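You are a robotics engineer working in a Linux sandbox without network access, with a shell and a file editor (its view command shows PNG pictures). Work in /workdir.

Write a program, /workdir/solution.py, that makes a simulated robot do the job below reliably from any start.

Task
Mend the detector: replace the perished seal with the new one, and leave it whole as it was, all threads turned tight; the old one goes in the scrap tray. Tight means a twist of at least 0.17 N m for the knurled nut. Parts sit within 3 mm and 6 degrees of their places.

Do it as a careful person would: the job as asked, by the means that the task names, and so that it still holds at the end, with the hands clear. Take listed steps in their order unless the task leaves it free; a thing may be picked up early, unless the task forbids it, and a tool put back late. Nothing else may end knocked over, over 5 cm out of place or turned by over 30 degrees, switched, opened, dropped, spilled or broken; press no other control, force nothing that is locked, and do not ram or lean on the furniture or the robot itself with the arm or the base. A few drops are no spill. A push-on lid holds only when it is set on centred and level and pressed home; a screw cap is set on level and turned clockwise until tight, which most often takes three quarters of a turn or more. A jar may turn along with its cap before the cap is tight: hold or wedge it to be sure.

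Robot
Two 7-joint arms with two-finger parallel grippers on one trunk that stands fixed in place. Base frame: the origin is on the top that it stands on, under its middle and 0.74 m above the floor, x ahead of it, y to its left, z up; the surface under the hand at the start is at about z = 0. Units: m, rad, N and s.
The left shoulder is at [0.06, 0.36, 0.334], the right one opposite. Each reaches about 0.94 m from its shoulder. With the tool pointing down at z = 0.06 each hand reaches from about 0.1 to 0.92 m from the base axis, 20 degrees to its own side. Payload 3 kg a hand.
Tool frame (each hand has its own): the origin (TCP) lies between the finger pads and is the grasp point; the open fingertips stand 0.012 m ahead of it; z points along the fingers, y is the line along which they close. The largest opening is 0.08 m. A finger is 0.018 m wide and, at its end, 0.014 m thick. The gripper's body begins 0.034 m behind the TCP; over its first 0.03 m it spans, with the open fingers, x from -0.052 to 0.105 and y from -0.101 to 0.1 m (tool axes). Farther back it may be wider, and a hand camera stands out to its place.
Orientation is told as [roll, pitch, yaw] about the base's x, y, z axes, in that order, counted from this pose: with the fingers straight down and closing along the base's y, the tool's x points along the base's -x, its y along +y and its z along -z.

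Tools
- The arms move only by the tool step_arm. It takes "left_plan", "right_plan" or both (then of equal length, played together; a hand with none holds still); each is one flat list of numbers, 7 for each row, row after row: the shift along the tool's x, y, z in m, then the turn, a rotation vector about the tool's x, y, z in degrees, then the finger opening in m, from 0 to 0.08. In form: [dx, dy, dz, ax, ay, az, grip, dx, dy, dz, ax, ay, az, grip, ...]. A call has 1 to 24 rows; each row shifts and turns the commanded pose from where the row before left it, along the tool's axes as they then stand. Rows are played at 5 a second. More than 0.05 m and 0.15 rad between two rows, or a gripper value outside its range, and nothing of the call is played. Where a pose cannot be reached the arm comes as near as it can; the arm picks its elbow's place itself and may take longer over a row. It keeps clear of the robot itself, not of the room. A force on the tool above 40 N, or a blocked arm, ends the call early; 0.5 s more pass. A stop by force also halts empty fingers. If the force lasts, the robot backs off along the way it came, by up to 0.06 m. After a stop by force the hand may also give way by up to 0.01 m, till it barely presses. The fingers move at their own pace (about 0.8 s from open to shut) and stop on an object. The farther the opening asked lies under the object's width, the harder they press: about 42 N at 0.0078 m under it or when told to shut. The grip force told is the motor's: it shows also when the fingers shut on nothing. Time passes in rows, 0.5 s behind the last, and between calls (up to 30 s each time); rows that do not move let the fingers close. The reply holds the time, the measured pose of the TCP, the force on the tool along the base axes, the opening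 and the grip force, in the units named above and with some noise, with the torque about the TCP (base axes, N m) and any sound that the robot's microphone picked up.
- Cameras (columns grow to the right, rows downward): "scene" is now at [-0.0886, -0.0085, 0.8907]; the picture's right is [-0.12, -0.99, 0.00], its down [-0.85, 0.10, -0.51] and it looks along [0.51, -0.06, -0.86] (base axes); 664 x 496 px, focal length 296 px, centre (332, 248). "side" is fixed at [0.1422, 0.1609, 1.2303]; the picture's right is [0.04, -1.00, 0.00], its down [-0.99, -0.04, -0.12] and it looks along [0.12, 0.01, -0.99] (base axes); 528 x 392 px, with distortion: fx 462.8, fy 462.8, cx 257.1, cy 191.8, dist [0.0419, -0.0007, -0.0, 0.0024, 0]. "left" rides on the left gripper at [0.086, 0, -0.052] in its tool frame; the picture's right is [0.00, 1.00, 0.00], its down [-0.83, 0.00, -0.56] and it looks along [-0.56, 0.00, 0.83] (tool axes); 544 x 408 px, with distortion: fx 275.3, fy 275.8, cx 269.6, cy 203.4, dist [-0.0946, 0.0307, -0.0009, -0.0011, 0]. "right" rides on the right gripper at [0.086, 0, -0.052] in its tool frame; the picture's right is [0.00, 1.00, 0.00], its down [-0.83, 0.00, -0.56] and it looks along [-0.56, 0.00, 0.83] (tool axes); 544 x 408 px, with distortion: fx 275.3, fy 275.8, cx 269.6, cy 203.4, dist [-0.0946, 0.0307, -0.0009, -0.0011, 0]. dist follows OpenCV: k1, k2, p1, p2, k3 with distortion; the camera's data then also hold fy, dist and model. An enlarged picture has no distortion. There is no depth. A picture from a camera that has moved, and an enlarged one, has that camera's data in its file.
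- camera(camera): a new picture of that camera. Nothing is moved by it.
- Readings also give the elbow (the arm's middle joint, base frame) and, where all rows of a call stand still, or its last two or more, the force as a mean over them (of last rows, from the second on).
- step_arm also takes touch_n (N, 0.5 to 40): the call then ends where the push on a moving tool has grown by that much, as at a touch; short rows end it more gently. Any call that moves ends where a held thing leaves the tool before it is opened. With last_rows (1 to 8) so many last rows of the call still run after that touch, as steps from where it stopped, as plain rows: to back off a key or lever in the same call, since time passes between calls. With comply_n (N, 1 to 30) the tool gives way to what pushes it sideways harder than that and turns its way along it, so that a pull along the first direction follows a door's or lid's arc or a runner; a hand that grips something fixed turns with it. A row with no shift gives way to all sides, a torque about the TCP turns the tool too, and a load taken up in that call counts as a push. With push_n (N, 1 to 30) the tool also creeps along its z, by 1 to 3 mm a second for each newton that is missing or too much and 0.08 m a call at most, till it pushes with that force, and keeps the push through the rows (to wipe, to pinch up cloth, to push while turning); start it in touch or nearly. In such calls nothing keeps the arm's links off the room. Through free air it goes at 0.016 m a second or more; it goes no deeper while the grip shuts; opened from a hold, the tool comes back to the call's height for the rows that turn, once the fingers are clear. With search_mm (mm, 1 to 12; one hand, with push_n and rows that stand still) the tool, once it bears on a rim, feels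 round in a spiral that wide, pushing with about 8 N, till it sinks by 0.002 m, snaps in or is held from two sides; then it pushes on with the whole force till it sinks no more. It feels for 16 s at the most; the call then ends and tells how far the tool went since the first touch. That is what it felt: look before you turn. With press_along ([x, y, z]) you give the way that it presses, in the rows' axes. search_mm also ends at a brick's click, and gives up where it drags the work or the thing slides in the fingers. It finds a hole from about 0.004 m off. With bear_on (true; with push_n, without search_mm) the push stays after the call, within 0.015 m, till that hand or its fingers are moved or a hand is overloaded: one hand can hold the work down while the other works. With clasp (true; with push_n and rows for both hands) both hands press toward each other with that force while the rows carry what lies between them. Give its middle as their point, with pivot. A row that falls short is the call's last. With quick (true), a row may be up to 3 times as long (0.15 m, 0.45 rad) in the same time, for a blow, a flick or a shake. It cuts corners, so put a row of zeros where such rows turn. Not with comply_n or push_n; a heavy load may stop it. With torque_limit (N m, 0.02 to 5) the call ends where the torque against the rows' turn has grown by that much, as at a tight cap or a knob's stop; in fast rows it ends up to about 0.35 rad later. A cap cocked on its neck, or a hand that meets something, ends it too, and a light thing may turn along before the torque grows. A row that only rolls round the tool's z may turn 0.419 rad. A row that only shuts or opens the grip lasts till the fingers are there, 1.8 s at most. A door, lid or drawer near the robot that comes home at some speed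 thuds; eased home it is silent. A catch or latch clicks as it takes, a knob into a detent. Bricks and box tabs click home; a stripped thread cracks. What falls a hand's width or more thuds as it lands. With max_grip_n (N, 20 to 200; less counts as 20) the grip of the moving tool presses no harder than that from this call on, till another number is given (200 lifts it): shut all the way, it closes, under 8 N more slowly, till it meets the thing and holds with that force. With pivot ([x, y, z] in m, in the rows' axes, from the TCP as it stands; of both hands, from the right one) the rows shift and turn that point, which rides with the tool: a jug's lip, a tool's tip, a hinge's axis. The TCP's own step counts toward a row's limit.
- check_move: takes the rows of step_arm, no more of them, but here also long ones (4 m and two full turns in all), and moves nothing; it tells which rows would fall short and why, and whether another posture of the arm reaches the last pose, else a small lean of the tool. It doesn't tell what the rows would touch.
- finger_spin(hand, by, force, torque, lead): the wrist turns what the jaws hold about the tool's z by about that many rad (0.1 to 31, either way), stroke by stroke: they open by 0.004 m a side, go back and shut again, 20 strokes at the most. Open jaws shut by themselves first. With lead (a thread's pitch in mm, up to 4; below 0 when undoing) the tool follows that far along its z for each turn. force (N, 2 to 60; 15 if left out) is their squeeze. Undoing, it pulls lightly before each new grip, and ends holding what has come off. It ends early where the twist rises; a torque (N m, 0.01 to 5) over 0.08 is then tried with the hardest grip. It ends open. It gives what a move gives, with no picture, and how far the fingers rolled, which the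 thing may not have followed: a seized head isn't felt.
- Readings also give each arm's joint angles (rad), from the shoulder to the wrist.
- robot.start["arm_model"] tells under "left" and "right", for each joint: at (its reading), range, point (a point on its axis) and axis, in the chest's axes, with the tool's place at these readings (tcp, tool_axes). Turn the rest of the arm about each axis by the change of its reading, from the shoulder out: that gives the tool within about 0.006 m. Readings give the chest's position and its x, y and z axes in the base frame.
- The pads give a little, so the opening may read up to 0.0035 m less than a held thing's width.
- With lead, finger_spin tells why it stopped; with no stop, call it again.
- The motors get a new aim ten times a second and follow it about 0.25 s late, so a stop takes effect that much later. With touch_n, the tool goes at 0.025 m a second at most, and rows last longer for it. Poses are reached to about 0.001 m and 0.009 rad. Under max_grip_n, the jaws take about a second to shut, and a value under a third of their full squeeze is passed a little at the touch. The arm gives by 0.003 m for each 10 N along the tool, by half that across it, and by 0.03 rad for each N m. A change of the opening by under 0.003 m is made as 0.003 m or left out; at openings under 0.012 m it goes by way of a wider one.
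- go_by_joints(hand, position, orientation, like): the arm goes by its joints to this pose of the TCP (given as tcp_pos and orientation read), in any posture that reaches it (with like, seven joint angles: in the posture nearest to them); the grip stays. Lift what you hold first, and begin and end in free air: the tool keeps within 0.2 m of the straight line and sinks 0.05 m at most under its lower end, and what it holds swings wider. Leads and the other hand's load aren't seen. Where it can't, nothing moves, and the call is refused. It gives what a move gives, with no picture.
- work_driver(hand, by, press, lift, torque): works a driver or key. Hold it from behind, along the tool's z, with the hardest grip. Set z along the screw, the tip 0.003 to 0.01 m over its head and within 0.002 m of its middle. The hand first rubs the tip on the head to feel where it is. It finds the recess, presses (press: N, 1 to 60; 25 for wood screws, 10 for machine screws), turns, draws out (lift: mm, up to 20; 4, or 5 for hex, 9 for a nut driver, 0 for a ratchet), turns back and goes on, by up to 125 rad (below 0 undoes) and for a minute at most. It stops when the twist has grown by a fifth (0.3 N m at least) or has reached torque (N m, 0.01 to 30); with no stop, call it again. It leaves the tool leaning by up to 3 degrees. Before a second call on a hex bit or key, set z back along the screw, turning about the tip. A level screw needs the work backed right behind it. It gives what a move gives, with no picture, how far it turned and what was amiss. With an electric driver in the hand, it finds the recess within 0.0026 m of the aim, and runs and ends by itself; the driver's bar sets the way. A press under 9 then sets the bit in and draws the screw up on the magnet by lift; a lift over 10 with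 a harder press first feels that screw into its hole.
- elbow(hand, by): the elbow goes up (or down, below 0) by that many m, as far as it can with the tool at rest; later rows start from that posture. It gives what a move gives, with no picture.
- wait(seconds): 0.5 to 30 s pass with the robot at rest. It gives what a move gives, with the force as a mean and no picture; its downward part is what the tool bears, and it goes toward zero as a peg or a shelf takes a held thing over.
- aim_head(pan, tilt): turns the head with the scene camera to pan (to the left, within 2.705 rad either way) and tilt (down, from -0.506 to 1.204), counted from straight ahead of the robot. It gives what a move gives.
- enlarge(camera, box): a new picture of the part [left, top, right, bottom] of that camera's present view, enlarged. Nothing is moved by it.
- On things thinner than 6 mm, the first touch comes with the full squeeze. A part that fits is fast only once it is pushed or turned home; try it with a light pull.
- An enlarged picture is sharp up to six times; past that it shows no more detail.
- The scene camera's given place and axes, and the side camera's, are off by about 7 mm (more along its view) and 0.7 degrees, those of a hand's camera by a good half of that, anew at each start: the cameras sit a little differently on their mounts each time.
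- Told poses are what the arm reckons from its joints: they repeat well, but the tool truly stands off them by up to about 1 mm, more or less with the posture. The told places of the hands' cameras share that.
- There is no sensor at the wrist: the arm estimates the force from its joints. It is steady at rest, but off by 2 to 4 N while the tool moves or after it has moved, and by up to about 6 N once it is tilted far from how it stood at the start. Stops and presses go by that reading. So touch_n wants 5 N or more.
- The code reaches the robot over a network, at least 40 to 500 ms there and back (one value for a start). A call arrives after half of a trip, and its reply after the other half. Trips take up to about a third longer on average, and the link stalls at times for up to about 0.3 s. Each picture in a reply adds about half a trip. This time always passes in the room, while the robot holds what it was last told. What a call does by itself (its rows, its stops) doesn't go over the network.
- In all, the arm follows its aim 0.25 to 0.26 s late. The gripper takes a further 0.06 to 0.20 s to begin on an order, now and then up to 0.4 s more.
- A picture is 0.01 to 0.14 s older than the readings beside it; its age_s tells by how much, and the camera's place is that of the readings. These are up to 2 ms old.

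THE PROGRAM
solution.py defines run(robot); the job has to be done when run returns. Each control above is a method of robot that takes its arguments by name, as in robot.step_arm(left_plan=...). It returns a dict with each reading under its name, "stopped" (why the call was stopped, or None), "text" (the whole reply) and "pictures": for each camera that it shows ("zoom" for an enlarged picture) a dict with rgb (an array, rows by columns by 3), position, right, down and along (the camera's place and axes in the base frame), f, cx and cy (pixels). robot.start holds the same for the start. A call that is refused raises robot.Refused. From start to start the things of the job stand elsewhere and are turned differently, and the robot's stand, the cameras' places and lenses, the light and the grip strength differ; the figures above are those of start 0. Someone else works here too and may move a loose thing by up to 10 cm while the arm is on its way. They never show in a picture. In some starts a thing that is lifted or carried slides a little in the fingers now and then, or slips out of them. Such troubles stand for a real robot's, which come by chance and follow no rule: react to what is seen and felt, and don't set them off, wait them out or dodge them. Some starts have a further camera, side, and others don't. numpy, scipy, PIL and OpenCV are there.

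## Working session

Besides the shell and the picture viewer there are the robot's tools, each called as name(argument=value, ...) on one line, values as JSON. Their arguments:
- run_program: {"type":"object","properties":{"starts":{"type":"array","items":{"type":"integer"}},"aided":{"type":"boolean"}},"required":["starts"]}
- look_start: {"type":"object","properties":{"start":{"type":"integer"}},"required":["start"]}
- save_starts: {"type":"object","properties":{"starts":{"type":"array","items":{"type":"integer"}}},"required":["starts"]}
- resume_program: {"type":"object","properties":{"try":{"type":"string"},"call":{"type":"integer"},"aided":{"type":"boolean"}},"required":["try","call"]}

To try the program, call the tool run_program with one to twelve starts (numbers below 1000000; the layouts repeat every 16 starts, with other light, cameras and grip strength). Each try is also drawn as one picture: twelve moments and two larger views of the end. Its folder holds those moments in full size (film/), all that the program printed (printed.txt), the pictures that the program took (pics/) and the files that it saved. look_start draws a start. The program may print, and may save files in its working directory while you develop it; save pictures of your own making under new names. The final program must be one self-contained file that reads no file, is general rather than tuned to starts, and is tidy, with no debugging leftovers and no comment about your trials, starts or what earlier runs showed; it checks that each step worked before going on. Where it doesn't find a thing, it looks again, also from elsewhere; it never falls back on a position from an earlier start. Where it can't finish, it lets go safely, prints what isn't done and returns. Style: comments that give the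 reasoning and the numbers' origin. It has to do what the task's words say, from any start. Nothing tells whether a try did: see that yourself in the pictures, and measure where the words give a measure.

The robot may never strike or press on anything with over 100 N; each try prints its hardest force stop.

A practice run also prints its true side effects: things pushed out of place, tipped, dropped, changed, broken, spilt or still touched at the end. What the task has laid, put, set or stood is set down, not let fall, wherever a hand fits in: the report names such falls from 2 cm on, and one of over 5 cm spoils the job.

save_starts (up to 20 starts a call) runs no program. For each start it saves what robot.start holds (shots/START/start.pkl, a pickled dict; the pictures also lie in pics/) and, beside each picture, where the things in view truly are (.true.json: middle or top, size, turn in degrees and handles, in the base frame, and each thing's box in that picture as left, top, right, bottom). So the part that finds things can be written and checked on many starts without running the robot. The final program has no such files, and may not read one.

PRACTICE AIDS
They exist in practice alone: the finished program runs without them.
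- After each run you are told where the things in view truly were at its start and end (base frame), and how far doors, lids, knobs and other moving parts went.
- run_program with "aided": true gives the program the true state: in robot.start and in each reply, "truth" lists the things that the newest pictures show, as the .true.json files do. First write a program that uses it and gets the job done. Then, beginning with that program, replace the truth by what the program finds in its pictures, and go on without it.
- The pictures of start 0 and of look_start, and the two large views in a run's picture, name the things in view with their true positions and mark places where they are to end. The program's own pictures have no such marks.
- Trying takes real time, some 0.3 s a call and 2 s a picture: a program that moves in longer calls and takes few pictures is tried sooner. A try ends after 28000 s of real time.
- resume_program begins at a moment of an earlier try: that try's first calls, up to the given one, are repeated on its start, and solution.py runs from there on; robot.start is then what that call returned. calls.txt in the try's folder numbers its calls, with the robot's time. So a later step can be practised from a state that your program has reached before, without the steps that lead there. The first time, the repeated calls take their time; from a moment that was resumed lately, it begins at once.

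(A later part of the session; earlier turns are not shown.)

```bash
                                   (NUT_FREE, -way * STROKE, 0)])

    def unscrew(self, nut):
        """Run a nut off its thread and lift it; a light pull tells whether it is free."""
        hand = self.hand
        pose = self.round_nut(nut, nut.place[2] + NUT.hold_z)
        hand.go(self.aside(pose, -STROKE / 2))
        hand.jaws(NUT.shut)
        if not self.holds(NUT):
            nut.place = at_height(nut.place, 0)
            raise Trouble("a nut is no longer on its stud")
        loose = nut.home + THREAD * UP
        self.spin_nut(1, round((loose[2] - nut.place[2]) / PITCH * 360 / STROKE))
        nut.place = loose
        for _ in range(8):
            hand.go(Pose(loose + NUT.hold_z * UP, self.detector.yaw - STROKE / 2))
            self.spin_nut(1, 1, lead=0)
            hand.twist([(NUT.shut, STROKE, 0)])
            self.take_hold(nut)
            if not hand.feel(self.hold.pose.raised(0.012), step=0.002, touch=8):
                hand.go(hand.pose.at(ABOVE), step=0.005, touch=15)
                return self.check_hold()
            note("still on")
            hand.go(self.hold.pose, step=0.002, touch=7)
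            self.let_go(loose, NUT_FREE)
        raise Trouble("a nut does not come off")

    def screw_on(self, nut):
        """Set the held nut on its stud and run it down to a turn short of the head, which
        would tilt if one nut were tight before the other is on."""
        hand, loose = self.hand, nut.home + THREAD * UP
        if not self.put_on(loose, self.detector.yaw + STROKE / 2, 0.016):
            # A nut that cannot be lifted again has caught the thread, wherever the hand is.
            if not hand.feel(hand.pose.raised(0.012), step=0.002, touch=8):
                raise Trouble("a nut does not go onto its stud")
        hand.twist([(NUT.shut, -STROKE, 0)])
        self.let_go(nut.home, NUT_FREE)
        hand.go(Pose(loose + NUT.hold_z * UP, self.detector.yaw + STROKE / 2))
        self.spin_nut(-1, 17)

    def turn_to_torque(self, pose):
        """Turn the nut on until the twist is reached; gives how far that took (rad)."""
        for count in range(30):         # enough for the whole thread
            self.hand.go(self.aside(pose, 45))
            self.hand.adopt(self.robot.finger_spin(hand="right", by=1.5, force=30, torque=TIGHT, lead=1))
            if "rose to the torque" in self.hand.now["text"]:
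                rolled = re.search(r"fingers rolled: *([-\d.]+)", self.hand.now["text"])
                return 1.5 * count + abs(float(rolled.group(1)))
        raise Trouble("a nut does not get tight")

    def snug(self, nut):
        self.fit(nut)
        pose = self.round_nut(nut, NUT.seat + NUT.hold_z)
        self.turn_to_torque(pose)
        return pose

    def tighten(self, nut):
        """The gasket yields after the first stop, so turn on with the hardest grip until the
        pads skid on the knurl, then prove that the twist comes at once."""
        pose = self.snug(nut)
        for _ in range(3):
            self.hand.go(self.aside(pose, 30))
            self.hand.twist([(0.0, -60, 0)], pace=4)
            self.hand.jaws(NUT_FREE)
            rolled = self.turn_to_torque(pose)
            note("tight", rolled)
            if rolled < 0.15 and self.sits(nut):
                return
        raise Trouble("a nut does not stay tight")

    # -------------------------------------------------------------------- steps

    def take_off(self, thing):
        """Take a part off the detector and see that it stands on the table."""
        if thing.on_detector and not self.hold:
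            if thing.kind is NUT:
                self.unscrew(thing)
            else:
                try:
                    self.grasp(thing, Pose(thing.home + thing.kind.hold_z * UP, self.detector.yaw))
                except Trouble:
                    if not self.hold and not self.hand.grips and self.hand.opening == thing.kind.shut:
                        thing.place = at_height(thing.place, 0)
                    raise
        if self.hold:
            self.park()
        self.find(thing)

    def fit(self, thing):
        """Put a part in its place and see that it sits there. One that sits badly, or has
        slid in the fingers, goes back to the table for a fresh grasp."""
        if thing.on_detector and not self.hold and self.sits(thing):
            return
        self.take_off(thing)
        self.grasp(thing, self.best_grasp(thing))
        if thing.kind is NUT:
            self.screw_on(thing)
        else:
            # The descent is felt from just over the float for the tube, over the studs for the head.
            if not self.put_on(thing.home, self.detector.yaw, 0.06 if thing.kind is TUBE else 0.033):
                raise Trouble(f"the {thing.name} does not go home")
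            self.let_go(thing.home)
        if not self.sits(thing):
            raise Trouble(f"the {thing.name} does not sit at its place")

    def lift_old_seal(self):
        hand = self.hand
        hand.opening = OLD_SEAL.opening
        self.come_over(lambda: self.upright(self.sideways_grasp()))
        grasp = self.sideways_grasp()
        note("sideways", grasp.place, grasp.yaw)
        hand.go(self.upright(grasp), grasp.at(0.225))
        hand.settle(grasp.at(0.195))
        # Down to 0.060 the fingers' lower edges still overlap the seal by 3 mm.
        if hand.feel(grasp.at(0.075)) or hand.feel(grasp, step=0.002) > 0.0045:
            raise Trouble("the hand met something on the way down to the perished seal")
        hand.jaws(OLD_SEAL.shut)
        if hand.width < 0.046:          # the bare spigot is 0.040 wide, the seal on it 0.051
            self.old_seal.place = at_height(self.old_seal.place, 0)
            raise Trouble("the perished seal is no longer on its seat")
        self.hold = Hold(self.old_seal, hand.pose, hand.width)
        if hand.feel(grasp.at(0.09), step=0.004, touch=15) or hand.width < 0.046:
            raise Slipped("the perished seal does not come up")
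        # Leaving the float it goes oval at once, which the robot takes for a loss.
        with contextlib.suppress(Slipped):
            hand.go(grasp.at(0.125), step=0.002, touch=15)
        hand.jaws(OLD_SEAL.shut)
        self.check_hold()
        hand.go(grasp.at(0.225), step=0.01)
        self.check_hold()

    def see_tray(self, tray):
        view = self.look()
        found = [view.refine(c) for c in self.candidates(view, tray, tray.place, 0.15)]
        note("tray", tray.place, [(f.place, f.yaw, f.score) for f in found])
        if found:
            self.put_at(tray, found[0])
        return view if found else None

    def scrap_old_seal(self):
        hand, seal = self.hand, self.old_seal
        if not self.hold and seal.on_detector:
            self.lift_old_seal()
        elif not self.hold and seal.place[2] == 0:
            self.find(seal)
            self.grasp(seal, self.best_grasp(seal))
        if self.hold:
            for _ in range(3):
                pose, expected = self.come_over(self.tray_pose), self.tray.place
                hand.go(pose.at(0.13), step=0.03)
                if not self.see_tray(self.tray):
                    self.search(self.tray, self.see_tray)
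                elif apart(self.tray.place, expected) < 0.012:
                    break
            pose = self.tray_pose()
            hand.go(pose.at(0.13), pose.raised(0.028), step=0.02)
            self.check_hold()
            if hand.feel(pose, step=0.003) > 0.01:
                raise Trouble("the hand met something on the way down to the tray")
            self.let_go(at_height(self.tray.place, TRAY_FLOOR), 0.058)
            hand.go(pose.at(0.13), step=0.02)
        else:
            self.travel(Pose(at_height(self.tray.place, 0.16), easy_yaw(self.tray.place)))
        view = self.see_tray(self.tray)
        found = view.spot(OLD_SEAL, self.tray.place, 0.055, TRAY_FLOOR) if view else []
        note("in tray", [(f.place, f.score, view.refine(f).score) for f in found])
        if not found:
            seal.place = at_height(seal.place, 0)
            raise Trouble("the perished seal is not to be seen in the tray")
        # The hand is righted over the detector: near its own shoulder the arm has no room for it.
        self.travel(Pose(at_height(self.detector.place, 0.24), easy_yaw(self.detector.place) - 45))

    def fit_new_seal(self):
        hand, seal = self.hand, self.new_seal
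        if seal.on_detector and self.sits(seal):
            return
        if self.hold:
            self.park()
        seal.place = at_height(seal.place, 0)
        self.find(seal)
        self.grasp(seal, self.best_grasp(seal))
        # Between the studs, palm and camera bar pass only at 32 to 50 degrees off square,
        # and only down to 0.071. From there the spigot guides the seal the last 0.015.
        pose = Pose(at_height(seal.home, 0.0712), self.detector.yaw + (38 if hand.aim.yaw > self.detector.yaw else -38))
        self.travel(pose.at(ABOVE))
        hand.settle(pose.at(0.195))
        blocked = hand.feel(pose.at(0.135))
        self.check_hold()
        if abs(self.depth_in_hand() - self.hold.depth) > 0.005:
            raise Trouble("the new seal has slid in the fingers")
        # On the float the seal is round again, and the jaws are forced open.
        if blocked or hand.feel(pose.at(0.085), step=0.003) or hand.feel(pose, step=0.0015) > 0.004:
            raise Trouble("the hand met something on the way down to the seal's seat")
        self.let_go(seal.home, 0.06)
        hand.go(pose.at(ABOVE), step=0.02)
        if not self.sits(seal):
            raise Trouble("the new seal does not lie on its seat")

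    def finish(self):
        if not self.sits(self.head):
            raise Trouble("the vent head does not sit at its place")
        self.hand.go(self.hand.pose.at(HIGH), step=0.03)

    def steps(self):
        first, second = self.nuts
        return [("finding the things", self.survey),
                ("feeling for the studs", self.feel_studs),
                ("first nut off", lambda: self.take_off(first)),
                ("second nut off", lambda: self.take_off(second)),
                ("vent head off", lambda: self.take_off(self.head)),
                ("sight tube off", lambda: self.take_off(self.tube)),
                ("perished seal into the scrap tray", self.scrap_old_seal),
                ("new seal on", self.fit_new_seal),
                ("sight tube on", lambda: self.fit(self.tube)),
                ("vent head on", lambda: self.fit(self.head)),
                ("second nut on", lambda: self.fit(second)),
                ("first nut on and snug", lambda: self.snug(first)),
                ("second nut tight", lambda: self.tighten(second)),
                ("first nut tight", lambda: self.tighten(first)),
                ("last look", self.finish)]

    def attempt(self, what, step):
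        """Run a step, and again from where things then are if it goes wrong."""
        for _ in range(4):
            try:
                note("STEP", what)
                step()
                return True
            except (Trouble, self.robot.Refused) as trouble:
                print(f"{what}: {trouble}")
                note("TROUBLE", trouble)
                self.look()
                with contextlib.suppress(Trouble, self.robot.Refused):
                    self.recover(trouble)
        return False

    def give_up(self):
        """Set down what is held and keep the hand clear."""
        with contextlib.suppress(Trouble, self.robot.Refused):
            if self.hold:
                self.park()
            self.hand.go(self.hand.pose.at(HIGH), step=0.02, touch=15)


def run(robot):
    job = Job(robot)
    steps = job.steps()
    for index, (what, step) in enumerate(steps):
        if not job.attempt(what, step):
            job.give_up()
            print("Not done:", ", ".join(what for what, _ in steps[index:]))
            return
    print("Done: the new seal is in, the perished one in the scrap tray, and both nuts are tight.")
E
python3 - <<'E'
p='/workdir/src/a_parts.py'; s=open(p).read()
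s=s.replace("from dataclasses import","import contextlib\nimport re\nfrom dataclasses import")
s=s.replace("FLOAT_TOP = 0.104\n","FLOAT_TOP = 0.104\nTRAY_FLOOR = 0.004\n")
s=s.replace("    round: bool = True\n","    round: bool = True\n    soft: bool = False\n")
s=s.replace("seat=0.042, hold_z=0.0145, width=0.0376","soft=True, seat=0.042, hold_z=0.0145, width=0.0376").replace("seat=0.042, hold_z=0.0145, width=0.0363","soft=True, seat=0.042, hold_z=0.0145, width=0.0363")
open(p,'w').write(s)
p='/workdir/src/b_seeing.py'; s=open(p).read()
s=s.replace("return np.zeros(6), detector, np.inf","return np.zeros(6), detector.place, detector.yaw, np.inf")
s=s.replace('''    return (best[:6], Thing(detector.name, DETECTOR, at_height(best[6:8], 0), best[8], 1.0),
            float(np.median(abs(misses(best)[6:]))))''','''    return best[:6], at_height(best[6:8], 0), best[8], float(np.median(abs(misses(best)[6:])))''')
s=s.replace("The hand camera's mounting error and the detector's true place,","The hand camera's mounting error and the detector's place and yaw,")
open(p,'w').write(s)
p='/workdir/dev/proxy.py'; s=open(p).read()
s=s.replace("held=self.held and self.held.name","shift=self.shifts[camera].tolist(),held=self.hold and self.hold.thing.name")
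s=s.replace("""    return v
Job.look""","""    if self.hold and camera=='right' and _TR[0]:
        nm={'new seal':'seal'}.get(self.hold.thing.name,self.hold.thing.name)
        c=sorted([t for t in _TR[0] if t['name']==nm],key=lambda t:np.linalg.norm(np.array(t['centre'])-p.place))
        if c: print('H',_T[0],nm,_f((np.array(c[0]['centre'])-p.place)@p.axes-[0,0,self.hold.thing.kind.hold_z-(0.04 if nm=='sight tube' else self.hold.thing.kind.height/2)],1000),'tilt',c[0]['tilt'],'w %.1f'%(self.hand.width*1000),file=_LOG,flush=True)
    return v
Job.look""")
open(p,'w').write(s)
p='/workdir/t/common.py'; s=open(p).read()
s=s.replace("v.set_mount(np.array(l['mount']))","v.set_mount(np.array(l['mount']),np.array(l.get('shift',0)))")
open(p,'w').write(s)
E
sed -i "s/grep -E '^N|/grep -E '^N|^H|/" lg.sh; ./build.sh; python3 -m pyflakes solution.py 2>&1 | head
cat > t/t6.py <<'E'
exec(open('/workdir/t/common.py').read())
for run,n in (('030_start1',145),('030_start2',149),('030_start3',None),('030_start13',None),('030_start15',None)):
    L=looks(run)
    if n is None:
        i=max(i for i,l in enumerate(L) if l['held']=='perished seal'); l=L[i+1]
    else: l=[l for l in L if l['n']==n][0]
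    pic,v=view_of(l); tray=[t for t in l['things'] if t[0]=='scrap tray'][0]
    print(run,[t['centre'] for t in l['truth'] if t['name']=='perished seal'],[(f.place*1000,f.score,v.refine(f).score) for f in v.spot(OLD_SEAL,np.array(tray[1]),0.055,0.004)],[f.score for f in v.spot(TRAY,np.array(tray[1]),0.15)])
E
python3 t/t6.py
```

```text
python3.13: No module named pyflakes
030_start1 [[0.253, -0.236, 0.01]] [] [np.float32(0.6614471), np.float32(0.41161987), np.float32(0.41086623)]
030_start2 [[0.236, -0.208, 0.01]] [] [np.float32(0.74095625), np.float32(0.4039752)]
030_start3 [[0.313, -0.227, 0.01]] [] [np.float32(0.7351653), np.float32(0.4174447), np.float32(0.41059113)]
030_start13 [[0.14, -0.086, 0.01]] [(array([139.52, -87.09,   4.  ]), np.float32(0.64403236), 0.99265056848526)] [np.float32(0.7466553), np.float32(0.4581539), np.float32(0.45766288), np.float32(0.42124122)]
030_start15 [[0.286, -0.183, 0.01]] [] [np.float32(0.6628293), np.float32(0.41270015), np.float32(0.36632463)]
```

```bash
cd /workdir && ls && wc -l src/*.py dev/*.py && cat src/a_parts.py
```

```text
build.sh
dev
exp
lg.sh
mk.sh
mont.py
old
pics
pm.sh
runs
shots
show_truth.py
solution.py
src
start0
t
   170 src/a_parts.py
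   200 src/b_seeing.py
   282 src/c_moving.py
   765 src/d_job.py
    14 dev/e1.py
    22 dev/e10.py
    29 dev/e11.py
    32 dev/e12.py
    37 dev/e13.py
    26 dev/e14.py
    28 dev/e15.py
    21 dev/e16.py
    12 dev/e17.py
    15 dev/e18.py
    19 dev/e19.py
    11 dev/e2.py
    41 dev/e20.py
    12 dev/e3.py
    25 dev/e4.py
    21 dev/e5.py
    15 dev/e6.py
    21 dev/e7.py
    22 dev/e8.py
    25 dev/e9.py
    29 dev/kin.py
     7 dev/lay.py
    89 dev/lib.py
    24 dev/plan_plot.py
    57 dev/proxy.py
    25 dev/reach.py
  2096 total
"""Change the foam detector's seal with the right arm.

Order of work: nuts off, vent head off, sight tube (with its gasket) off, perished seal
into the scrap tray, new seal on, tube on, head on, nuts on and tight.

Lengths are in m and angles in degrees. The parts' sizes were measured on the parts, the
hand's are from the robot's description. Where things are comes from the pictures alone.
"""
import contextlib
import re
from dataclasses import dataclass, field

import cv2
import numpy as np
from scipy.optimize import least_squares
from scipy.spatial.transform import Rotation

UP = np.array([0.0, 0.0, 1.0])
DOWNWARD = np.diag([-1.0, 1.0, -1.0])       # the tool's axes at roll = pitch = yaw = 0


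def heading(yaw):
    """The level unit vector at this angle from the base's x."""
    return np.array([np.cos(np.radians(yaw)), np.sin(np.radians(yaw)), 0.0])


def turned(roll=0.0, pitch=0.0, yaw=0.0):
    return Rotation.from_euler("xyz", [roll, pitch, yaw], degrees=True).as_matrix()


def at_height(place, z):
    return np.array([place[0], place[1], z])


def apart(a, b):
    """The level distance between two places."""
    return float(np.hypot(a[0] - b[0], a[1] - b[1]))


def nearest_angle(angle, to, period=360):
    return angle + period * np.round((to - angle) / period)


def grid(centre, half, cell, z):
    """A level square of points, rows along y and columns along x."""
    steps = np.arange(-round(half / cell), round(half / cell) + 1) * cell
    x, y = np.meshgrid(centre[0] + steps, centre[1] + steps)
    return np.stack([x, y, np.full_like(x, z)], axis=-1)


def ramp(value, low, high):
    return np.clip((value - low) / (high - low), 0, 1)


# ------------------------------------------------------------------------- the parts

STUD = 0.041                                # each stud's distance from the detector's axis
STUD_TOP = 0.170
FLOAT_TOP = 0.104
TRAY_FLOOR = 0.004


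def circle(radius, z, x=0.0, side=False, count=48):
    """Edge points as rows of (place, tangent, normal of the face that shows the edge)."""
    out = np.array([heading(a) for a in np.arange(count) * 360 / count])
    return np.stack([radius * out + [x, 0, z], np.cross(UP, out),
                     out if side else 0 * out + UP], axis=1)


def rectangle(length, width, z, side=False, corner=0.002):
    rows = []
    for yaw in (0, 90, 180, 270):
        reach, half = (length / 2, width / 2) if yaw % 180 == 0 else (width / 2, length / 2)
        out, along = heading(yaw), heading(yaw + 90)
        rows += [[reach * out + s * along + z * UP, along, out if side else UP]
                 for s in np.linspace(corner - half, half - corner, 24)]
    return np.array(rows)


def ring(inner, outer):
    return lambda x, y: (np.hypot(x, y) >= inner) & (np.hypot(x, y) <= outer)


def border(length, width, inner, outer):
    """The strip that lies between two distances outside a rectangle (inside it below 0)."""
    def test(x, y):
        beyond = np.maximum(abs(x) - length / 2, abs(y) - width / 2)
        return (beyond >= inner) & (beyond <= outer)
    return test


@dataclass(frozen=True, eq=False)
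class Kind:
    """What a thing looks like and how it is held; its origin is the middle of its foot."""
    radius: float               # of a circle round it
    height: float
    colour: str                 # of its top face
    face_z: float               # that face's height
    face: object                # (x, y) -> where the colour is
    around: object              # (x, y) -> where it is not
    edges: np.ndarray
    round: bool = True
    soft: bool = False
    seat: float = 0.0           # the height of its foot in the whole detector
    hold_z: float = 0.0         # the TCP's height over its foot
    width: float = 0.0          # what the opening reads when it is held
    shut: float = 0.0           # the opening asked to hold it
    opening: float = 0.0        # the opening that passes it


def _brass_tops(x, y, grow=0.0):
    return (np.hypot(abs(x) - STUD, y) < 0.011 + grow) | (np.hypot(x, y) < 0.007 + grow)


# The fingertips stand 0.012 ahead of the TCP, so hold_z of 0.0145 and more keeps them off
# the face that the part stands on. Rigid parts are asked 5 to 8 mm under their width.
NUT = Kind(0.0125, 0.016, "brass", 0.016, ring(0.005, 0.011), ring(0.021, 0.027),
           np.concatenate([circle(0.0122, 0.016), circle(0.0037, 0.016, count=32)]),
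           seat=0.155, hold_z=0.0165, width=0.024, shut=0.019, opening=0.042)
HEAD = Kind(0.060, 0.042, "grey", 0.012,
            lambda x, y: border(0.108, 0.052, -1, -0.003)(x, y) & (np.hypot(x, y) > 0.02),
            border(0.108, 0.052, 0.008, 0.018),
            np.concatenate([rectangle(0.108, 0.052, 0.012), rectangle(0.108, 0.052, 0, True),
                            circle(0.0038, 0.012, STUD, count=16),
                            circle(0.0038, 0.012, -STUD, count=16),
                            circle(0.0078, 0.0415, count=32)]),
            round=False, seat=0.143, hold_z=0.0145, width=0.0515, shut=0.044, opening=0.072)
TUBE = Kind(0.025, 0.089, "red", 0.089, ring(0.014, 0.024), ring(0.036, 0.044),
            np.concatenate([circle(0.025, 0.089), circle(0.013, 0.089),
                            circle(0.025, 0.080, side=True), circle(0.025, 0, side=True)]),
            seat=0.054, hold_z=0.0745, width=0.0496, shut=0.044, opening=0.072)
_RING_EDGES = np.concatenate([circle(0.027, 0.012), circle(0.021, 0.012),
                              circle(0.027, 0, side=True)])
# A seal squashes to an oval. At these openings it pushes back with 3 N, enough to carry it,
# and its hole stays wide enough to find the float's domed top.
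NEW_SEAL = Kind(0.027, 0.012, "blue", 0.012, ring(0.021, 0.027),
                lambda x, y: ring(0, 0.009)(x, y) | ring(0.038, 0.044)(x, y), _RING_EDGES,
                soft=True, seat=0.042, hold_z=0.0145, width=0.0376, shut=0.038, opening=0.072)
OLD_SEAL = Kind(0.027, 0.012, "tan", 0.012, NEW_SEAL.face, NEW_SEAL.around, _RING_EDGES,
                soft=True, seat=0.042, hold_z=0.0145, width=0.0363, shut=0.036, opening=0.068)
TRAY = Kind(0.089, 0.022, "grey", 0.018, border(0.140, 0.110, -1, -0.006),
            border(0.140, 0.110, 0.008, 0.022), rectangle(0.140, 0.110, 0.022, corner=0.012),
            round=False)
# The whole detector shows as three brass discs in a row on the black head.
DETECTOR = Kind(0.060, 0.185, "brass", 0.174, _brass_tops,
                lambda x, y: border(0.108, 0.052, -1, 0.004)(x, y) & ~_brass_tops(x, y, 0.007),
                np.concatenate([circle(r, 0.171, x, count=32) for r in (0.0122, 0.0037)
                                for x in (STUD, -STUD)] + [circle(0.0078, 0.1845, count=32)]),
                round=False)


@dataclass(eq=False)
class Thing:
    name: str
    kind: Kind
    place: np.ndarray = field(default_factory=lambda: np.zeros(3))
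    yaw: float = 0.0
    score: float = 0.0          # how well it matched in the picture, 0 to 1
    home: np.ndarray = None     # a part's place in the whole detector

    @property
    def on_detector(self):
        return self.place[2] > 0.03

    def face_points(self):
        """Points all over its top face."""
        x, y, _ = grid((0, 0), self.kind.radius, self.kind.radius / 12, 0).reshape(-1, 3).T
        face = np.outer(x, heading(self.yaw)) + np.outer(y, heading(self.yaw + 90))
        return face[self.kind.face(x, y)] + self.place + self.kind.face_z * UP
```

```bash
cd /workdir && cat src/b_seeing.py
```

```text
# ---------------------------------------------------------------------------- seeing

def sample(image, pixels):
    """The image's values at an array of (column, row), zero outside it."""
    flat = pixels.reshape(-1, 2).astype(np.float32)
    padded = np.pad(flat, ((0, -len(flat) % 1024), (0, 0))).reshape(-1, 1024, 2)  # remap's limit
    values = cv2.remap(image, padded, None, cv2.INTER_LINEAR)
    return values.reshape(-1, *image.shape[2:])[:len(flat)].reshape(
        pixels.shape[:-1] + image.shape[2:])


class View:
    """One picture without distortion, with its camera."""

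    def __init__(self, picture, table=None):
        self.told_axes = Rotation.from_matrix(
            np.array([picture[k] for k in ("right", "down", "along")], float)).as_matrix()
        self.told_place = np.array(picture["position"], float)
        self.focal, self.middle = picture["f"], np.array([picture["cx"], picture["cy"]])
        self.set_mount(np.zeros(6))
        rgb = cv2.GaussianBlur(np.asarray(picture["rgb"], np.float32), (0, 0), 0.8)
        # Ratios of the channels do not change with shade. Edges are judged on a flatter
        # logarithm, since the grain would rule in the dark.
        logs = np.log(rgb + 2)
        self.warm, self.gold = logs[..., 0] - logs[..., 1], logs[..., 1] - logs[..., 2]
        self.light = logs[..., 1]
        self.tones = np.log(rgb + 15)
        self.open = np.ones(rgb.shape[:2], np.float32)      # 0 where the fingers are
        self.table = table                                  # the bare top's warm, gold, light

    def set_mount(self, mount, shift=0.0):
        """Correct the told camera by its mount's error, a shift and a turn (rad) in its own
        axes, and by a shift in the base frame."""
        self.axes = Rotation.from_rotvec(mount[3:]).as_matrix() @ self.told_axes
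        self.place = self.told_place + mount[:3] @ self.told_axes + shift

    def pixel(self, points):
        local = (points - self.place) @ self.axes.T
        return self.middle + self.focal * local[..., :2] / np.maximum(local[..., 2:], 1e-3)

    def hide(self, corners):
        hull = cv2.convexHull(np.clip(self.pixel(corners), -4000, 4000).astype(np.int32))
        cv2.fillConvexPoly(self.open, hull, 0.0)

    def learn_table(self):
        """Most of what lies in front of the robot is bare top, so the median is its colour."""
        pixels = self.pixel(grid((0.33, 0), 0.3, 0.01, 0))
        seen = pixels[sample(self.open, pixels) > 0.99]
        self.table = [np.median(sample(m, seen)) for m in (self.warm, self.gold, self.light)]

    def colour(self, name):
        """How surely each pixel has this colour. The bounds leave room for a camera's cast
        (about 0.1 in warm and gold) and for brass that glare has washed out."""
        warm, gold = self.warm - self.table[0], self.gold - self.table[1]
        blue = ramp(-self.warm - self.gold, 0.3, 0.7)
        not_orange = ramp(self.warm, 0.72, 0.58)
        return {
            "blue": lambda: blue,
            "red": lambda: ramp(self.warm - self.gold, 0.4, 0.7),
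            "orange": lambda: ramp(self.gold, 0.5, 0.8) * (1 - not_orange),
            "brass": lambda: ramp(self.gold - self.warm, 0.15, 0.4) * not_orange,
            "tan": lambda: ramp(gold, 0.1, 0.25) * ramp(gold, 0.9, 0.7) * not_orange,
            "grey": lambda: ramp(-warm - gold, 0.1, 0.26) * (1 - blue),
            "table": lambda: (ramp(np.hypot(warm, 0.7 * gold), 0.22, 0.14)
                              * ramp(self.light - self.table[2], 0.85, 0.7)),
        }[name]().astype(np.float32)

    def share(self, name, points):
        """The share of these points that has this colour; up to half may be out of view."""
        pixels = self.pixel(points)
        seen = sample(self.open, pixels)
        return float((sample(self.colour(name), pixels) * seen).mean() / max(seen.mean(), 0.5))

    def spot(self, kind, near, reach, foot=0.0, count=4):
        """Where within reach the colours suit a thing that stands on this height, best
        first: the picture is redrawn from above at the height of the thing's top face."""
        cell = min(0.004, kind.radius / 8)
        points = grid(near, reach + kind.radius + 0.03, cell, foot + kind.face_z)
        pixels = self.pixel(points)
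        seen = (sample(self.open, pixels) > 0.99).astype(np.float32)
        painted = sample(self.colour(kind.colour), pixels) * seen
        stamp = grid((0, 0), kind.radius + 0.022, cell, 0)
        yaws = [0] if kind.round else np.arange(0, 180, 7.5)
        scores = []
        for yaw in yaws:
            x, y = stamp @ heading(yaw), stamp @ heading(yaw + 90)
            means = []
            for region in (kind.face(x, y), kind.around(x, y)):
                kernel = (region / region.sum()).astype(np.float32)
                means.append(cv2.filter2D(painted, -1, kernel)
                             / np.maximum(cv2.filter2D(seen, -1, kernel), 0.75))
            scores.append(means[0] - means[1])
        best, which = np.max(scores, axis=0), np.argmax(scores, axis=0)
        best[np.linalg.norm(points[..., :2] - near[:2], axis=-1) > reach] = 0
        found = []
        while len(found) < count and best.max() > 0.35:
            at = np.unravel_index(best.argmax(), best.shape)
            found.append(Thing("", kind, at_height(points[at], foot), yaws[which[at]], best[at]))
            best[np.linalg.norm(points - points[at], axis=-1) < kind.radius * 1.2] = 0
        return found

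    def contrast(self, pixels, across, step):
        """How much the tones change over two steps across an edge."""
        change = sample(self.tones, pixels + step * across) - sample(self.tones, pixels - step * across)
        return np.linalg.norm(change, axis=-1)

    def fit(self, edges, place, axes, spans, frame=np.eye(3)):
        """Lay a thing's edges on the picture's, starting from this place and these axes.

        spans tells how far it may lie off along and about the frame's axes (0: not at all).
        Gives the six offsets found and the share of the edges that the picture bears out.
        """
        spans = np.array(spans, float)
        free = np.flatnonzero(spans)

        def posed(offsets, points):
            turn = frame @ Rotation.from_rotvec(offsets[..., 3:], degrees=True).as_matrix() @ frame.T
            return (points @ np.swapaxes(turn @ axes, -1, -2)
                    + (place + offsets[..., :3] @ frame.T)[..., None, :])

        def visible(offsets):
            points, ahead, out = (posed(offsets, edges[:, 0] + e)
                                  for e in (0, 1e-4 * edges[:, 1], edges[:, 2]))
            pixels = self.pixel(points)
            across = (self.pixel(ahead) - pixels) @ [[0, 1], [-1, 0]]
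            across /= np.linalg.norm(across, axis=1, keepdims=True) + 1e-12
            keep = ((np.sum((out - points) * (self.place - points), axis=1) > 0)
                    & (sample(self.open, pixels) > 0.99))
            return edges[keep, 0], pixels[keep], across[keep]

        offsets = np.zeros(6)
        points, pixels, across = visible(offsets)
        if len(points) < 24:
            return offsets, 0.0
        # First try the whole range, in steps that move the edges by 2.5 pixels.
        rates = [np.abs(np.sum((self.pixel(posed(np.eye(6)[i] * spans[i] / 100, points)) - pixels)
                               * across, axis=1)).mean() * 100 for i in free]
        steps = [np.linspace(-1, 1, 1 + 2 * int(np.clip(r / 2.0, 1, 14))) for r in rates]
        trials = np.zeros((np.prod([len(s) for s in steps]), 6))
        trials[:, free] = np.stack(np.meshgrid(*steps), axis=-1).reshape(-1, len(free)) * spans[free]
        strength = self.contrast(self.pixel(posed(trials, points[::2])), across[::2], 2.5)
        offsets = trials[np.mean(strength / (strength + 0.3), axis=1).argmax()]
        # Then draw each edge point to the nearest strong edge, over an ever shorter way.
        for way in (5.0, 3.0, 2.0):
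            points, pixels, across = visible(offsets)
            if len(points) < 24:
                return offsets, 0.0
            slides = np.linspace(-1.5, 1.5, 31) * way
            strength = self.contrast(pixels[:, None] + slides[:, None] * across[:, None],
                                     across[:, None], 1.0)
            best = (strength * np.exp(-0.5 * (slides / way) ** 2)).argmax(axis=1)
            weight = ramp(strength[np.arange(len(best)), best], 0.06, 0.2)

            def misses(values):
                offsets[free] = values * spans[free]
                moved = np.sum((self.pixel(posed(offsets, points)) - pixels) * across, axis=1)
                return np.r_[(moved - slides[best]) * weight, 0.3 * values]

            miss = misses(least_squares(misses, offsets[free] / spans[free], loss="cauchy").x)
        return offsets, float(np.mean(weight * (abs(miss[:len(weight)]) < 1.5 * weight + 1e-9)))

    def refine(self, thing, span=0.008, turn=8.0):
        """The thing as its edges place it, taken to stand level on the same height."""
        offsets, score = self.fit(thing.kind.edges, thing.place, turned(yaw=thing.yaw),
                                  [span, span, 0, 0, 0, 0 if thing.kind.round else turn])
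        return Thing(thing.name, thing.kind, thing.place + offsets[:3], thing.yaw + offsets[5], score)


def calibrate(views, detector):
    """The hand camera's mounting error and the detector's place and yaw, from pictures of the
    two nuts taken from different sides and heights: a camera error turns with the hand,
    the nuts do not. Also gives the misfit in pixels."""
    sightings = []
    for view in views:
        view.set_mount(np.zeros(6))
        rough = view.spot(DETECTOR, detector.place, 0.03, count=1)
        if not rough:
            continue
        whole = view.refine(rough[0], 0.006, 5)
        along = heading(nearest_angle(whole.yaw, detector.yaw, 180))
        for side in (-1, 1):
            nut = view.refine(Thing("", NUT, whole.place + side * STUD * along + NUT.seat * UP), 0.004)
            if nut.score > 0.45:
                sightings.append((view, side, view.pixel(nut.place + NUT.height * UP)))
    if len(sightings) < 8:
        return np.zeros(6), detector.place, detector.yaw, np.inf

    def misses(x):
        out = [x[:3] / 0.008, x[3:6] / 0.014]       # the told spread, 4 mm and 0.4 degrees, as 0.5 px
        for view, side, pixel in sightings:
            view.set_mount(x[:6])
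            top = at_height(x[6:8], NUT.seat + NUT.height) + side * STUD * heading(x[8])
            out.append(view.pixel(top) - pixel)
        return np.concatenate(out)

    best = least_squares(misses, np.r_[np.zeros(6), detector.place[:2], detector.yaw],
                         loss="soft_l1", x_scale=[1e-3] * 8 + [1]).x
    return best[:6], at_height(best[6:8], 0), best[8], float(np.median(abs(misses(best)[6:])))
```

```bash
cd /workdir && cat src/c_moving.py
```

```text
# ---------------------------------------------------------------------------- moving

SHOULDER = np.array([0.06, -0.36, 0.0])     # the right arm's first axis
CEILING = 0.36                              # a TCP this high clears all, with the tube in hand


class Trouble(Exception):
    """A step did not go as it should."""


class Slipped(Trouble):
    """The held thing has left the fingers."""


@dataclass
class Pose:
    place: np.ndarray
    yaw: float                  # counted on past a full turn, as the wrist winds
    pitch: float = 0.0
    roll: float = 0.0

    @property
    def axes(self):
        return turned(self.roll, self.pitch, self.yaw) @ DOWNWARD

    def at(self, z):
        return Pose(at_height(self.place, z), self.yaw, self.pitch, self.roll)

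    def raised(self, by):
        return self.at(self.place[2] + by)

    @property
    def angles(self):
        return np.array([self.yaw, self.pitch, self.roll])

    def mixed(self, other, share):
        return Pose(self.place + share * (other.place - self.place),
                    *(self.angles + share * (other.angles - self.angles)))

    def towards(self, other, step, turn):
        """Evenly spaced poses on the way to another, that one included."""
        count = 1 + int(max(np.linalg.norm(other.place - self.place) / step,
                            np.abs(other.angles - self.angles).sum() / turn))
        return [self.mixed(other, (i + 1) / count) for i in range(count)]


def easy_yaw(place):
    """The yaw in the middle of the last joint's range (-209 to 119) with the hand upright."""
    return np.degrees(np.arctan2(place[1] - SHOULDER[1], place[0] - SHOULDER[0])) + 45


def box_points(xs, ys, zs, gap=0.014):
    sides = [np.linspace(a, b, 2 + int(abs(b - a) / gap)) for a, b in (xs, ys, zs)]
    points = np.stack(np.meshgrid(*sides), axis=-1).reshape(-1, 3)
    return points[((points == points.min(0)) | (points == points.max(0))).any(axis=1)]


def finger_points(opening, side):
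    """One finger in the tool's axes: its pad, and its shank, which bends outward."""
    return [box_points((-0.0105, 0.0105), side * (opening / 2 + np.array(ys)), zs)
            for ys, zs in (((-0.001, 0.015), (0.013, -0.010)), ((0.003, 0.027), (-0.010, -0.040)))]


# The hand behind the fingers in the tool's axes: palm, the box on its back, the camera's
# bar and the last link. Only the faces towards the work are needed.
HAND = np.concatenate([box_points((-0.031, 0.031), (-0.101, 0.101), (-0.034, -0.047)),
                       box_points((-0.053, -0.040), (-0.035, 0.035), (-0.049, -0.086)),
                       box_points((0.040, 0.105), (-0.022, 0.022), (-0.034, -0.047)),
                       box_points((-0.044, 0.044), (-0.044, 0.044), (-0.108, -0.220), 0.03)])


def hand_points(pose, opening):
    """Points on the hand and wrist in the base frame."""
    local = np.concatenate([HAND] + finger_points(opening, 1) + finger_points(opening, -1))
    # The wrist's housing (radius 0.05) sits 0.207 behind the TCP, 0.088 towards the arm.
    along = pose.axes[:, 2]
    back = pose.place - 0.207 * along
    arm = at_height(SHOULDER, back[2]) - back
    arm -= (arm @ along) * along
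    housing = back + 0.088 * arm / (np.linalg.norm(arm) + 1e-9)
    return np.concatenate([local @ pose.axes.T + pose.place,
                           housing + box_points((-0.045, 0.045), (-0.045, 0.045), (-0.048, -0.048), 0.025)])


def row_between(last, pose, opening):
    """The row from one pose to the next, and the pose that it really ends at: the robot
    rounds each shift to 0.1 mm, which would add up over many rows."""
    shift = np.round(last.axes.T @ (pose.place - last.place), 4)
    spin = Rotation.from_matrix(last.axes.T @ pose.axes).as_rotvec(degrees=True)
    return [*shift, *spin, opening], Pose(last.place + last.axes @ shift, *pose.angles)


class Hand:
    """The right hand, moved by poses in the base frame."""

    def __init__(self, robot):
        self.robot = robot
        self.adopt(robot.start)
        self.opening = min(self.width, 0.08)    # as last asked

    def adopt(self, reply):
        """Count on from the measured pose; the last joint tells which turn the yaw is on."""
        self.now = reply
        place = np.array(reply["right_tcp_pos"])
        self.aim = Pose(place, easy_yaw(place) - 45 - np.degrees(reply["right_joint angles"][6]))
        self.aim = self.pose                    # the commanded pose, which rows count from

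    @property
    def pose(self):
        roll, pitch, yaw = np.degrees(self.now["right_orientation"])
        return Pose(np.array(self.now["right_tcp_pos"], float), nearest_angle(yaw, self.aim.yaw), pitch, roll)

    @property
    def width(self):
        return self.now["right_grip_width"]

    @property
    def grips(self):
        """Whether something is between the pads: empty jaws read 0.1 N, a soft seal 3 N."""
        return self.now["right_grip_force"] > 1.2 and self.width > 0.005

    def rows(self, poses, step, turn):
        """The rows that lead through these poses, each with the pose that it ends at."""
        rows, last = [], self.aim
        for goal in poses:
            for pose in last.towards(goal, step, turn):
                rows.append(row_between(last, pose, self.opening))
                last = rows[-1][1]
        return rows

    def play(self, rows, **limits):
        """Play rows; False if a stop that was asked for ended them."""
        for first in range(0, len(rows), 24):
            part = rows[first:first + 24]
            self.now = self.robot.step_arm(
                right_plan=[float(v) for row, _ in part for v in row], **limits)
            stopped = self.now["stopped"]
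            if stopped or "out of reach" in self.now["text"]:
                self.aim = self.aim.mixed(part[-1][1], 0.5)     # tells which turn the yaw is on
                self.aim = self.pose
                if stopped and "left the" in stopped:
                    raise Slipped("a part has slipped out of the fingers")
                if stopped and limits and "passed its limit" not in stopped:
                    return False
                raise Trouble(stopped or "a pose was out of reach")
            self.aim = part[-1][1]
        # Each move ends some 0.5 mm off at random: heed only a part of that, to stop drift.
        # Further off, something has pushed the hand, and the robot counts on from there.
        pushed = np.linalg.norm(self.aim.place - self.pose.place) > 0.0013
        self.aim = self.aim.mixed(self.pose, 1.0 if pushed else 0.3)
        return True

    def go(self, *poses, step=0.04, touch=None):
        """Move through these poses by so much a row; False if a touch (N) ended it."""
        return self.play(self.rows(poses, step, 8.0), **({"touch_n": touch} if touch else {}))

    def settle(self, pose):
        """Go to a pose, and once or twice more if it is missed by more than the usual."""
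        for _ in range(3):
            self.go(pose, step=0.015)
            miss = Rotation.from_matrix(self.pose.axes.T @ pose.axes).magnitude()
            if np.linalg.norm(self.pose.place - pose.place) < 0.0008 and miss < np.radians(0.7):
                return

    def feel(self, pose, step=0.005, touch=7):
        """Go up or down to a pose unless something is met; gives how far short it ends.
        The force estimate wanders by 4 N, so a touch counts only if it comes twice at one height."""
        short = np.inf
        while not self.go(pose, step=step, touch=touch):
            before, short = short, abs(self.pose.place[2] - pose.place[2])
            if short > before - 0.001:
                return short
            step = min(step, 0.002)
        return 0.0

    def feel_in(self):
        """Press a held part that bears on a rim and circle till it sinks onto its peg."""
        self.play(2 * [([0] * 6 + [self.opening], self.aim)], push_n=8, search_mm=4)
        self.aim = self.pose

    def jaws(self, opening):
        self.opening = opening
        self.play([([0] * 6 + [opening], self.aim)])

    def twist(self, strokes, pace=24.0):
        """For each (opening, angle, rise): set the jaws, then roll anticlockwise and rise."""
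        rows, last, goal = [], self.aim, self.aim
        for opening, angle, rise in strokes:
            count = int(np.ceil(abs(angle) / pace))
            rows.append(([0] * 6 + [opening], last))
            for _ in range(count):
                goal = Pose(goal.place + rise / count * UP, goal.yaw + angle / count, goal.pitch, goal.roll)
                rows.append(row_between(last, goal, opening))
                last = rows[-1][1]
            self.opening = opening
        self.play(rows)

    def can_reach(self, poses):
        plan = [float(v) for row, _ in self.rows(poses, 1.0, 80.0) for v in row]
        try:
            return "fall short" not in self.robot.check_move(right_plan=plan)["text"]
        except self.robot.Refused:
            return False

    def unwind(self):
        """From high up, go by the joints to an easy posture: elbow up, every joint mid-range."""
        place = np.array([0.35, -0.05, CEILING])
        bearing = np.radians(easy_yaw(place) - 45)
        self.adopt(self.robot.go_by_joints(
            hand="right", position=place.tolist(), orientation=[0.0, 0.0, float(np.radians(easy_yaw(place)))],
            like=[float(bearing - 0.5), -0.2, 0.5, 2.4, 0.1, 1.0, -0.8]))


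def park_left_arm(robot, work):
    """Swing the idle arm out to the left, with its shoulder's housing square to the work:
    pointing at it, the housing is in the right wrist's way."""
    model = robot.start["arm_model"]["left"]
    shoulder = model["point"][0]
    bearing = np.arctan2(work[1] - shoulder[1], work[0] - shoulder[0])
    joints = [-bearing, -0.25, bearing - 0.55, 1.8, 0.0, 1.3, 0.0]
    turn, shift = np.eye(3), np.zeros(3)
    for angle, at, axis, point in zip(joints, model["at"], model["axis"], model["point"]):
        step = Rotation.from_rotvec(np.array(axis) * (angle - at)).as_matrix()
        turn, shift = turn @ step, shift + turn @ (point - step @ point)
    chest = np.array(robot.start["chest axes"]).T
    place = chest @ (turn @ model["tcp"] + shift) + robot.start["chest position"]
    axes = chest @ turn @ np.array(model["tool_axes"]).T
    robot.go_by_joints(hand="left", position=place.tolist(), like=[float(j) for j in joints],
                       orientation=Rotation.from_matrix(axes @ DOWNWARD).as_euler("xyz").tolist())


# -------------------------------------------------------------------- room for the hand

def block_gap(points, place, yaw, half_length, half_width, radius, top):
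    """The points' distances from a block with rounded corners that stands on the table."""
    offset = points - place
    level = np.hypot(np.maximum(abs(offset @ heading(yaw)) - half_length, 0),
                     np.maximum(abs(offset @ heading(yaw + 90)) - half_width, 0))
    return np.hypot(np.maximum(level - radius, 0), np.maximum(points[..., 2] - top, 0))


def thing_gap(points, thing):
    if thing.kind is DETECTOR:      # base plate, hose barbs, body, float and the two studs
        blocks = [(0, 0.085, 0.055, 0, 0.005), (0, 0.085, 0.008, 0, 0.032),
                  (0, 0.058, 0.030, 0, 0.042), (0, 0, 0, 0.020, FLOAT_TOP),
                  (STUD, 0, 0, 0.005, STUD_TOP), (-STUD, 0, 0, 0.005, STUD_TOP)]
    elif thing.kind is HEAD:        # plate and boss
        blocks = [(0, 0.054, 0.026, 0, 0.012), (0, 0, 0, 0.013, HEAD.height)]
    elif thing.kind is TRAY:
        blocks = [(0, 0.070, 0.055, 0, TRAY.height)]
    else:
        blocks = [(0, 0, 0, thing.kind.radius, thing.kind.height)]
    return np.min([block_gap(points, thing.place + x * heading(thing.yaw), thing.yaw, a, b, r,
                             thing.place[2] + top) for x, a, b, r, top in blocks], axis=0)


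class Top:
    """Which part of the table is bare. All else, apart from the job's own things, is taken
    to be as tall as the leaflet's stand."""
    CENTRE, HALF, CELL, TALL = np.array([0.35, 0.0, 0.0]), 0.6, 0.005, 0.27

    def __init__(self):
        self.points = grid(self.CENTRE, self.HALF, self.CELL, 0)
        self.bare = np.zeros(self.points.shape[:2], bool)
        self.distance = np.zeros(self.bare.shape, np.float32)

    def add(self, view):
        pixels = view.pixel(self.points)
        self.bare |= sample(view.colour("table") * view.open, pixels) > 0.5

    def measure(self, things):
        """Work out the distances; the things' own ground and what they hide count as bare."""
        for thing in things:
            self.bare |= thing_gap(self.points, thing) < 0.03
        taken = cv2.morphologyEx((~self.bare).astype(np.uint8), cv2.MORPH_OPEN, np.ones((4, 4)))
        self.distance = cv2.distanceTransform(1 - taken, cv2.DIST_L2, 5) * self.CELL

    def gap(self, points):
        level = sample(self.distance, (points[..., :2] - self.CENTRE[:2] + self.HALF) / self.CELL)
        return np.hypot(level, np.maximum(points[..., 2] - self.TALL, 0))
```

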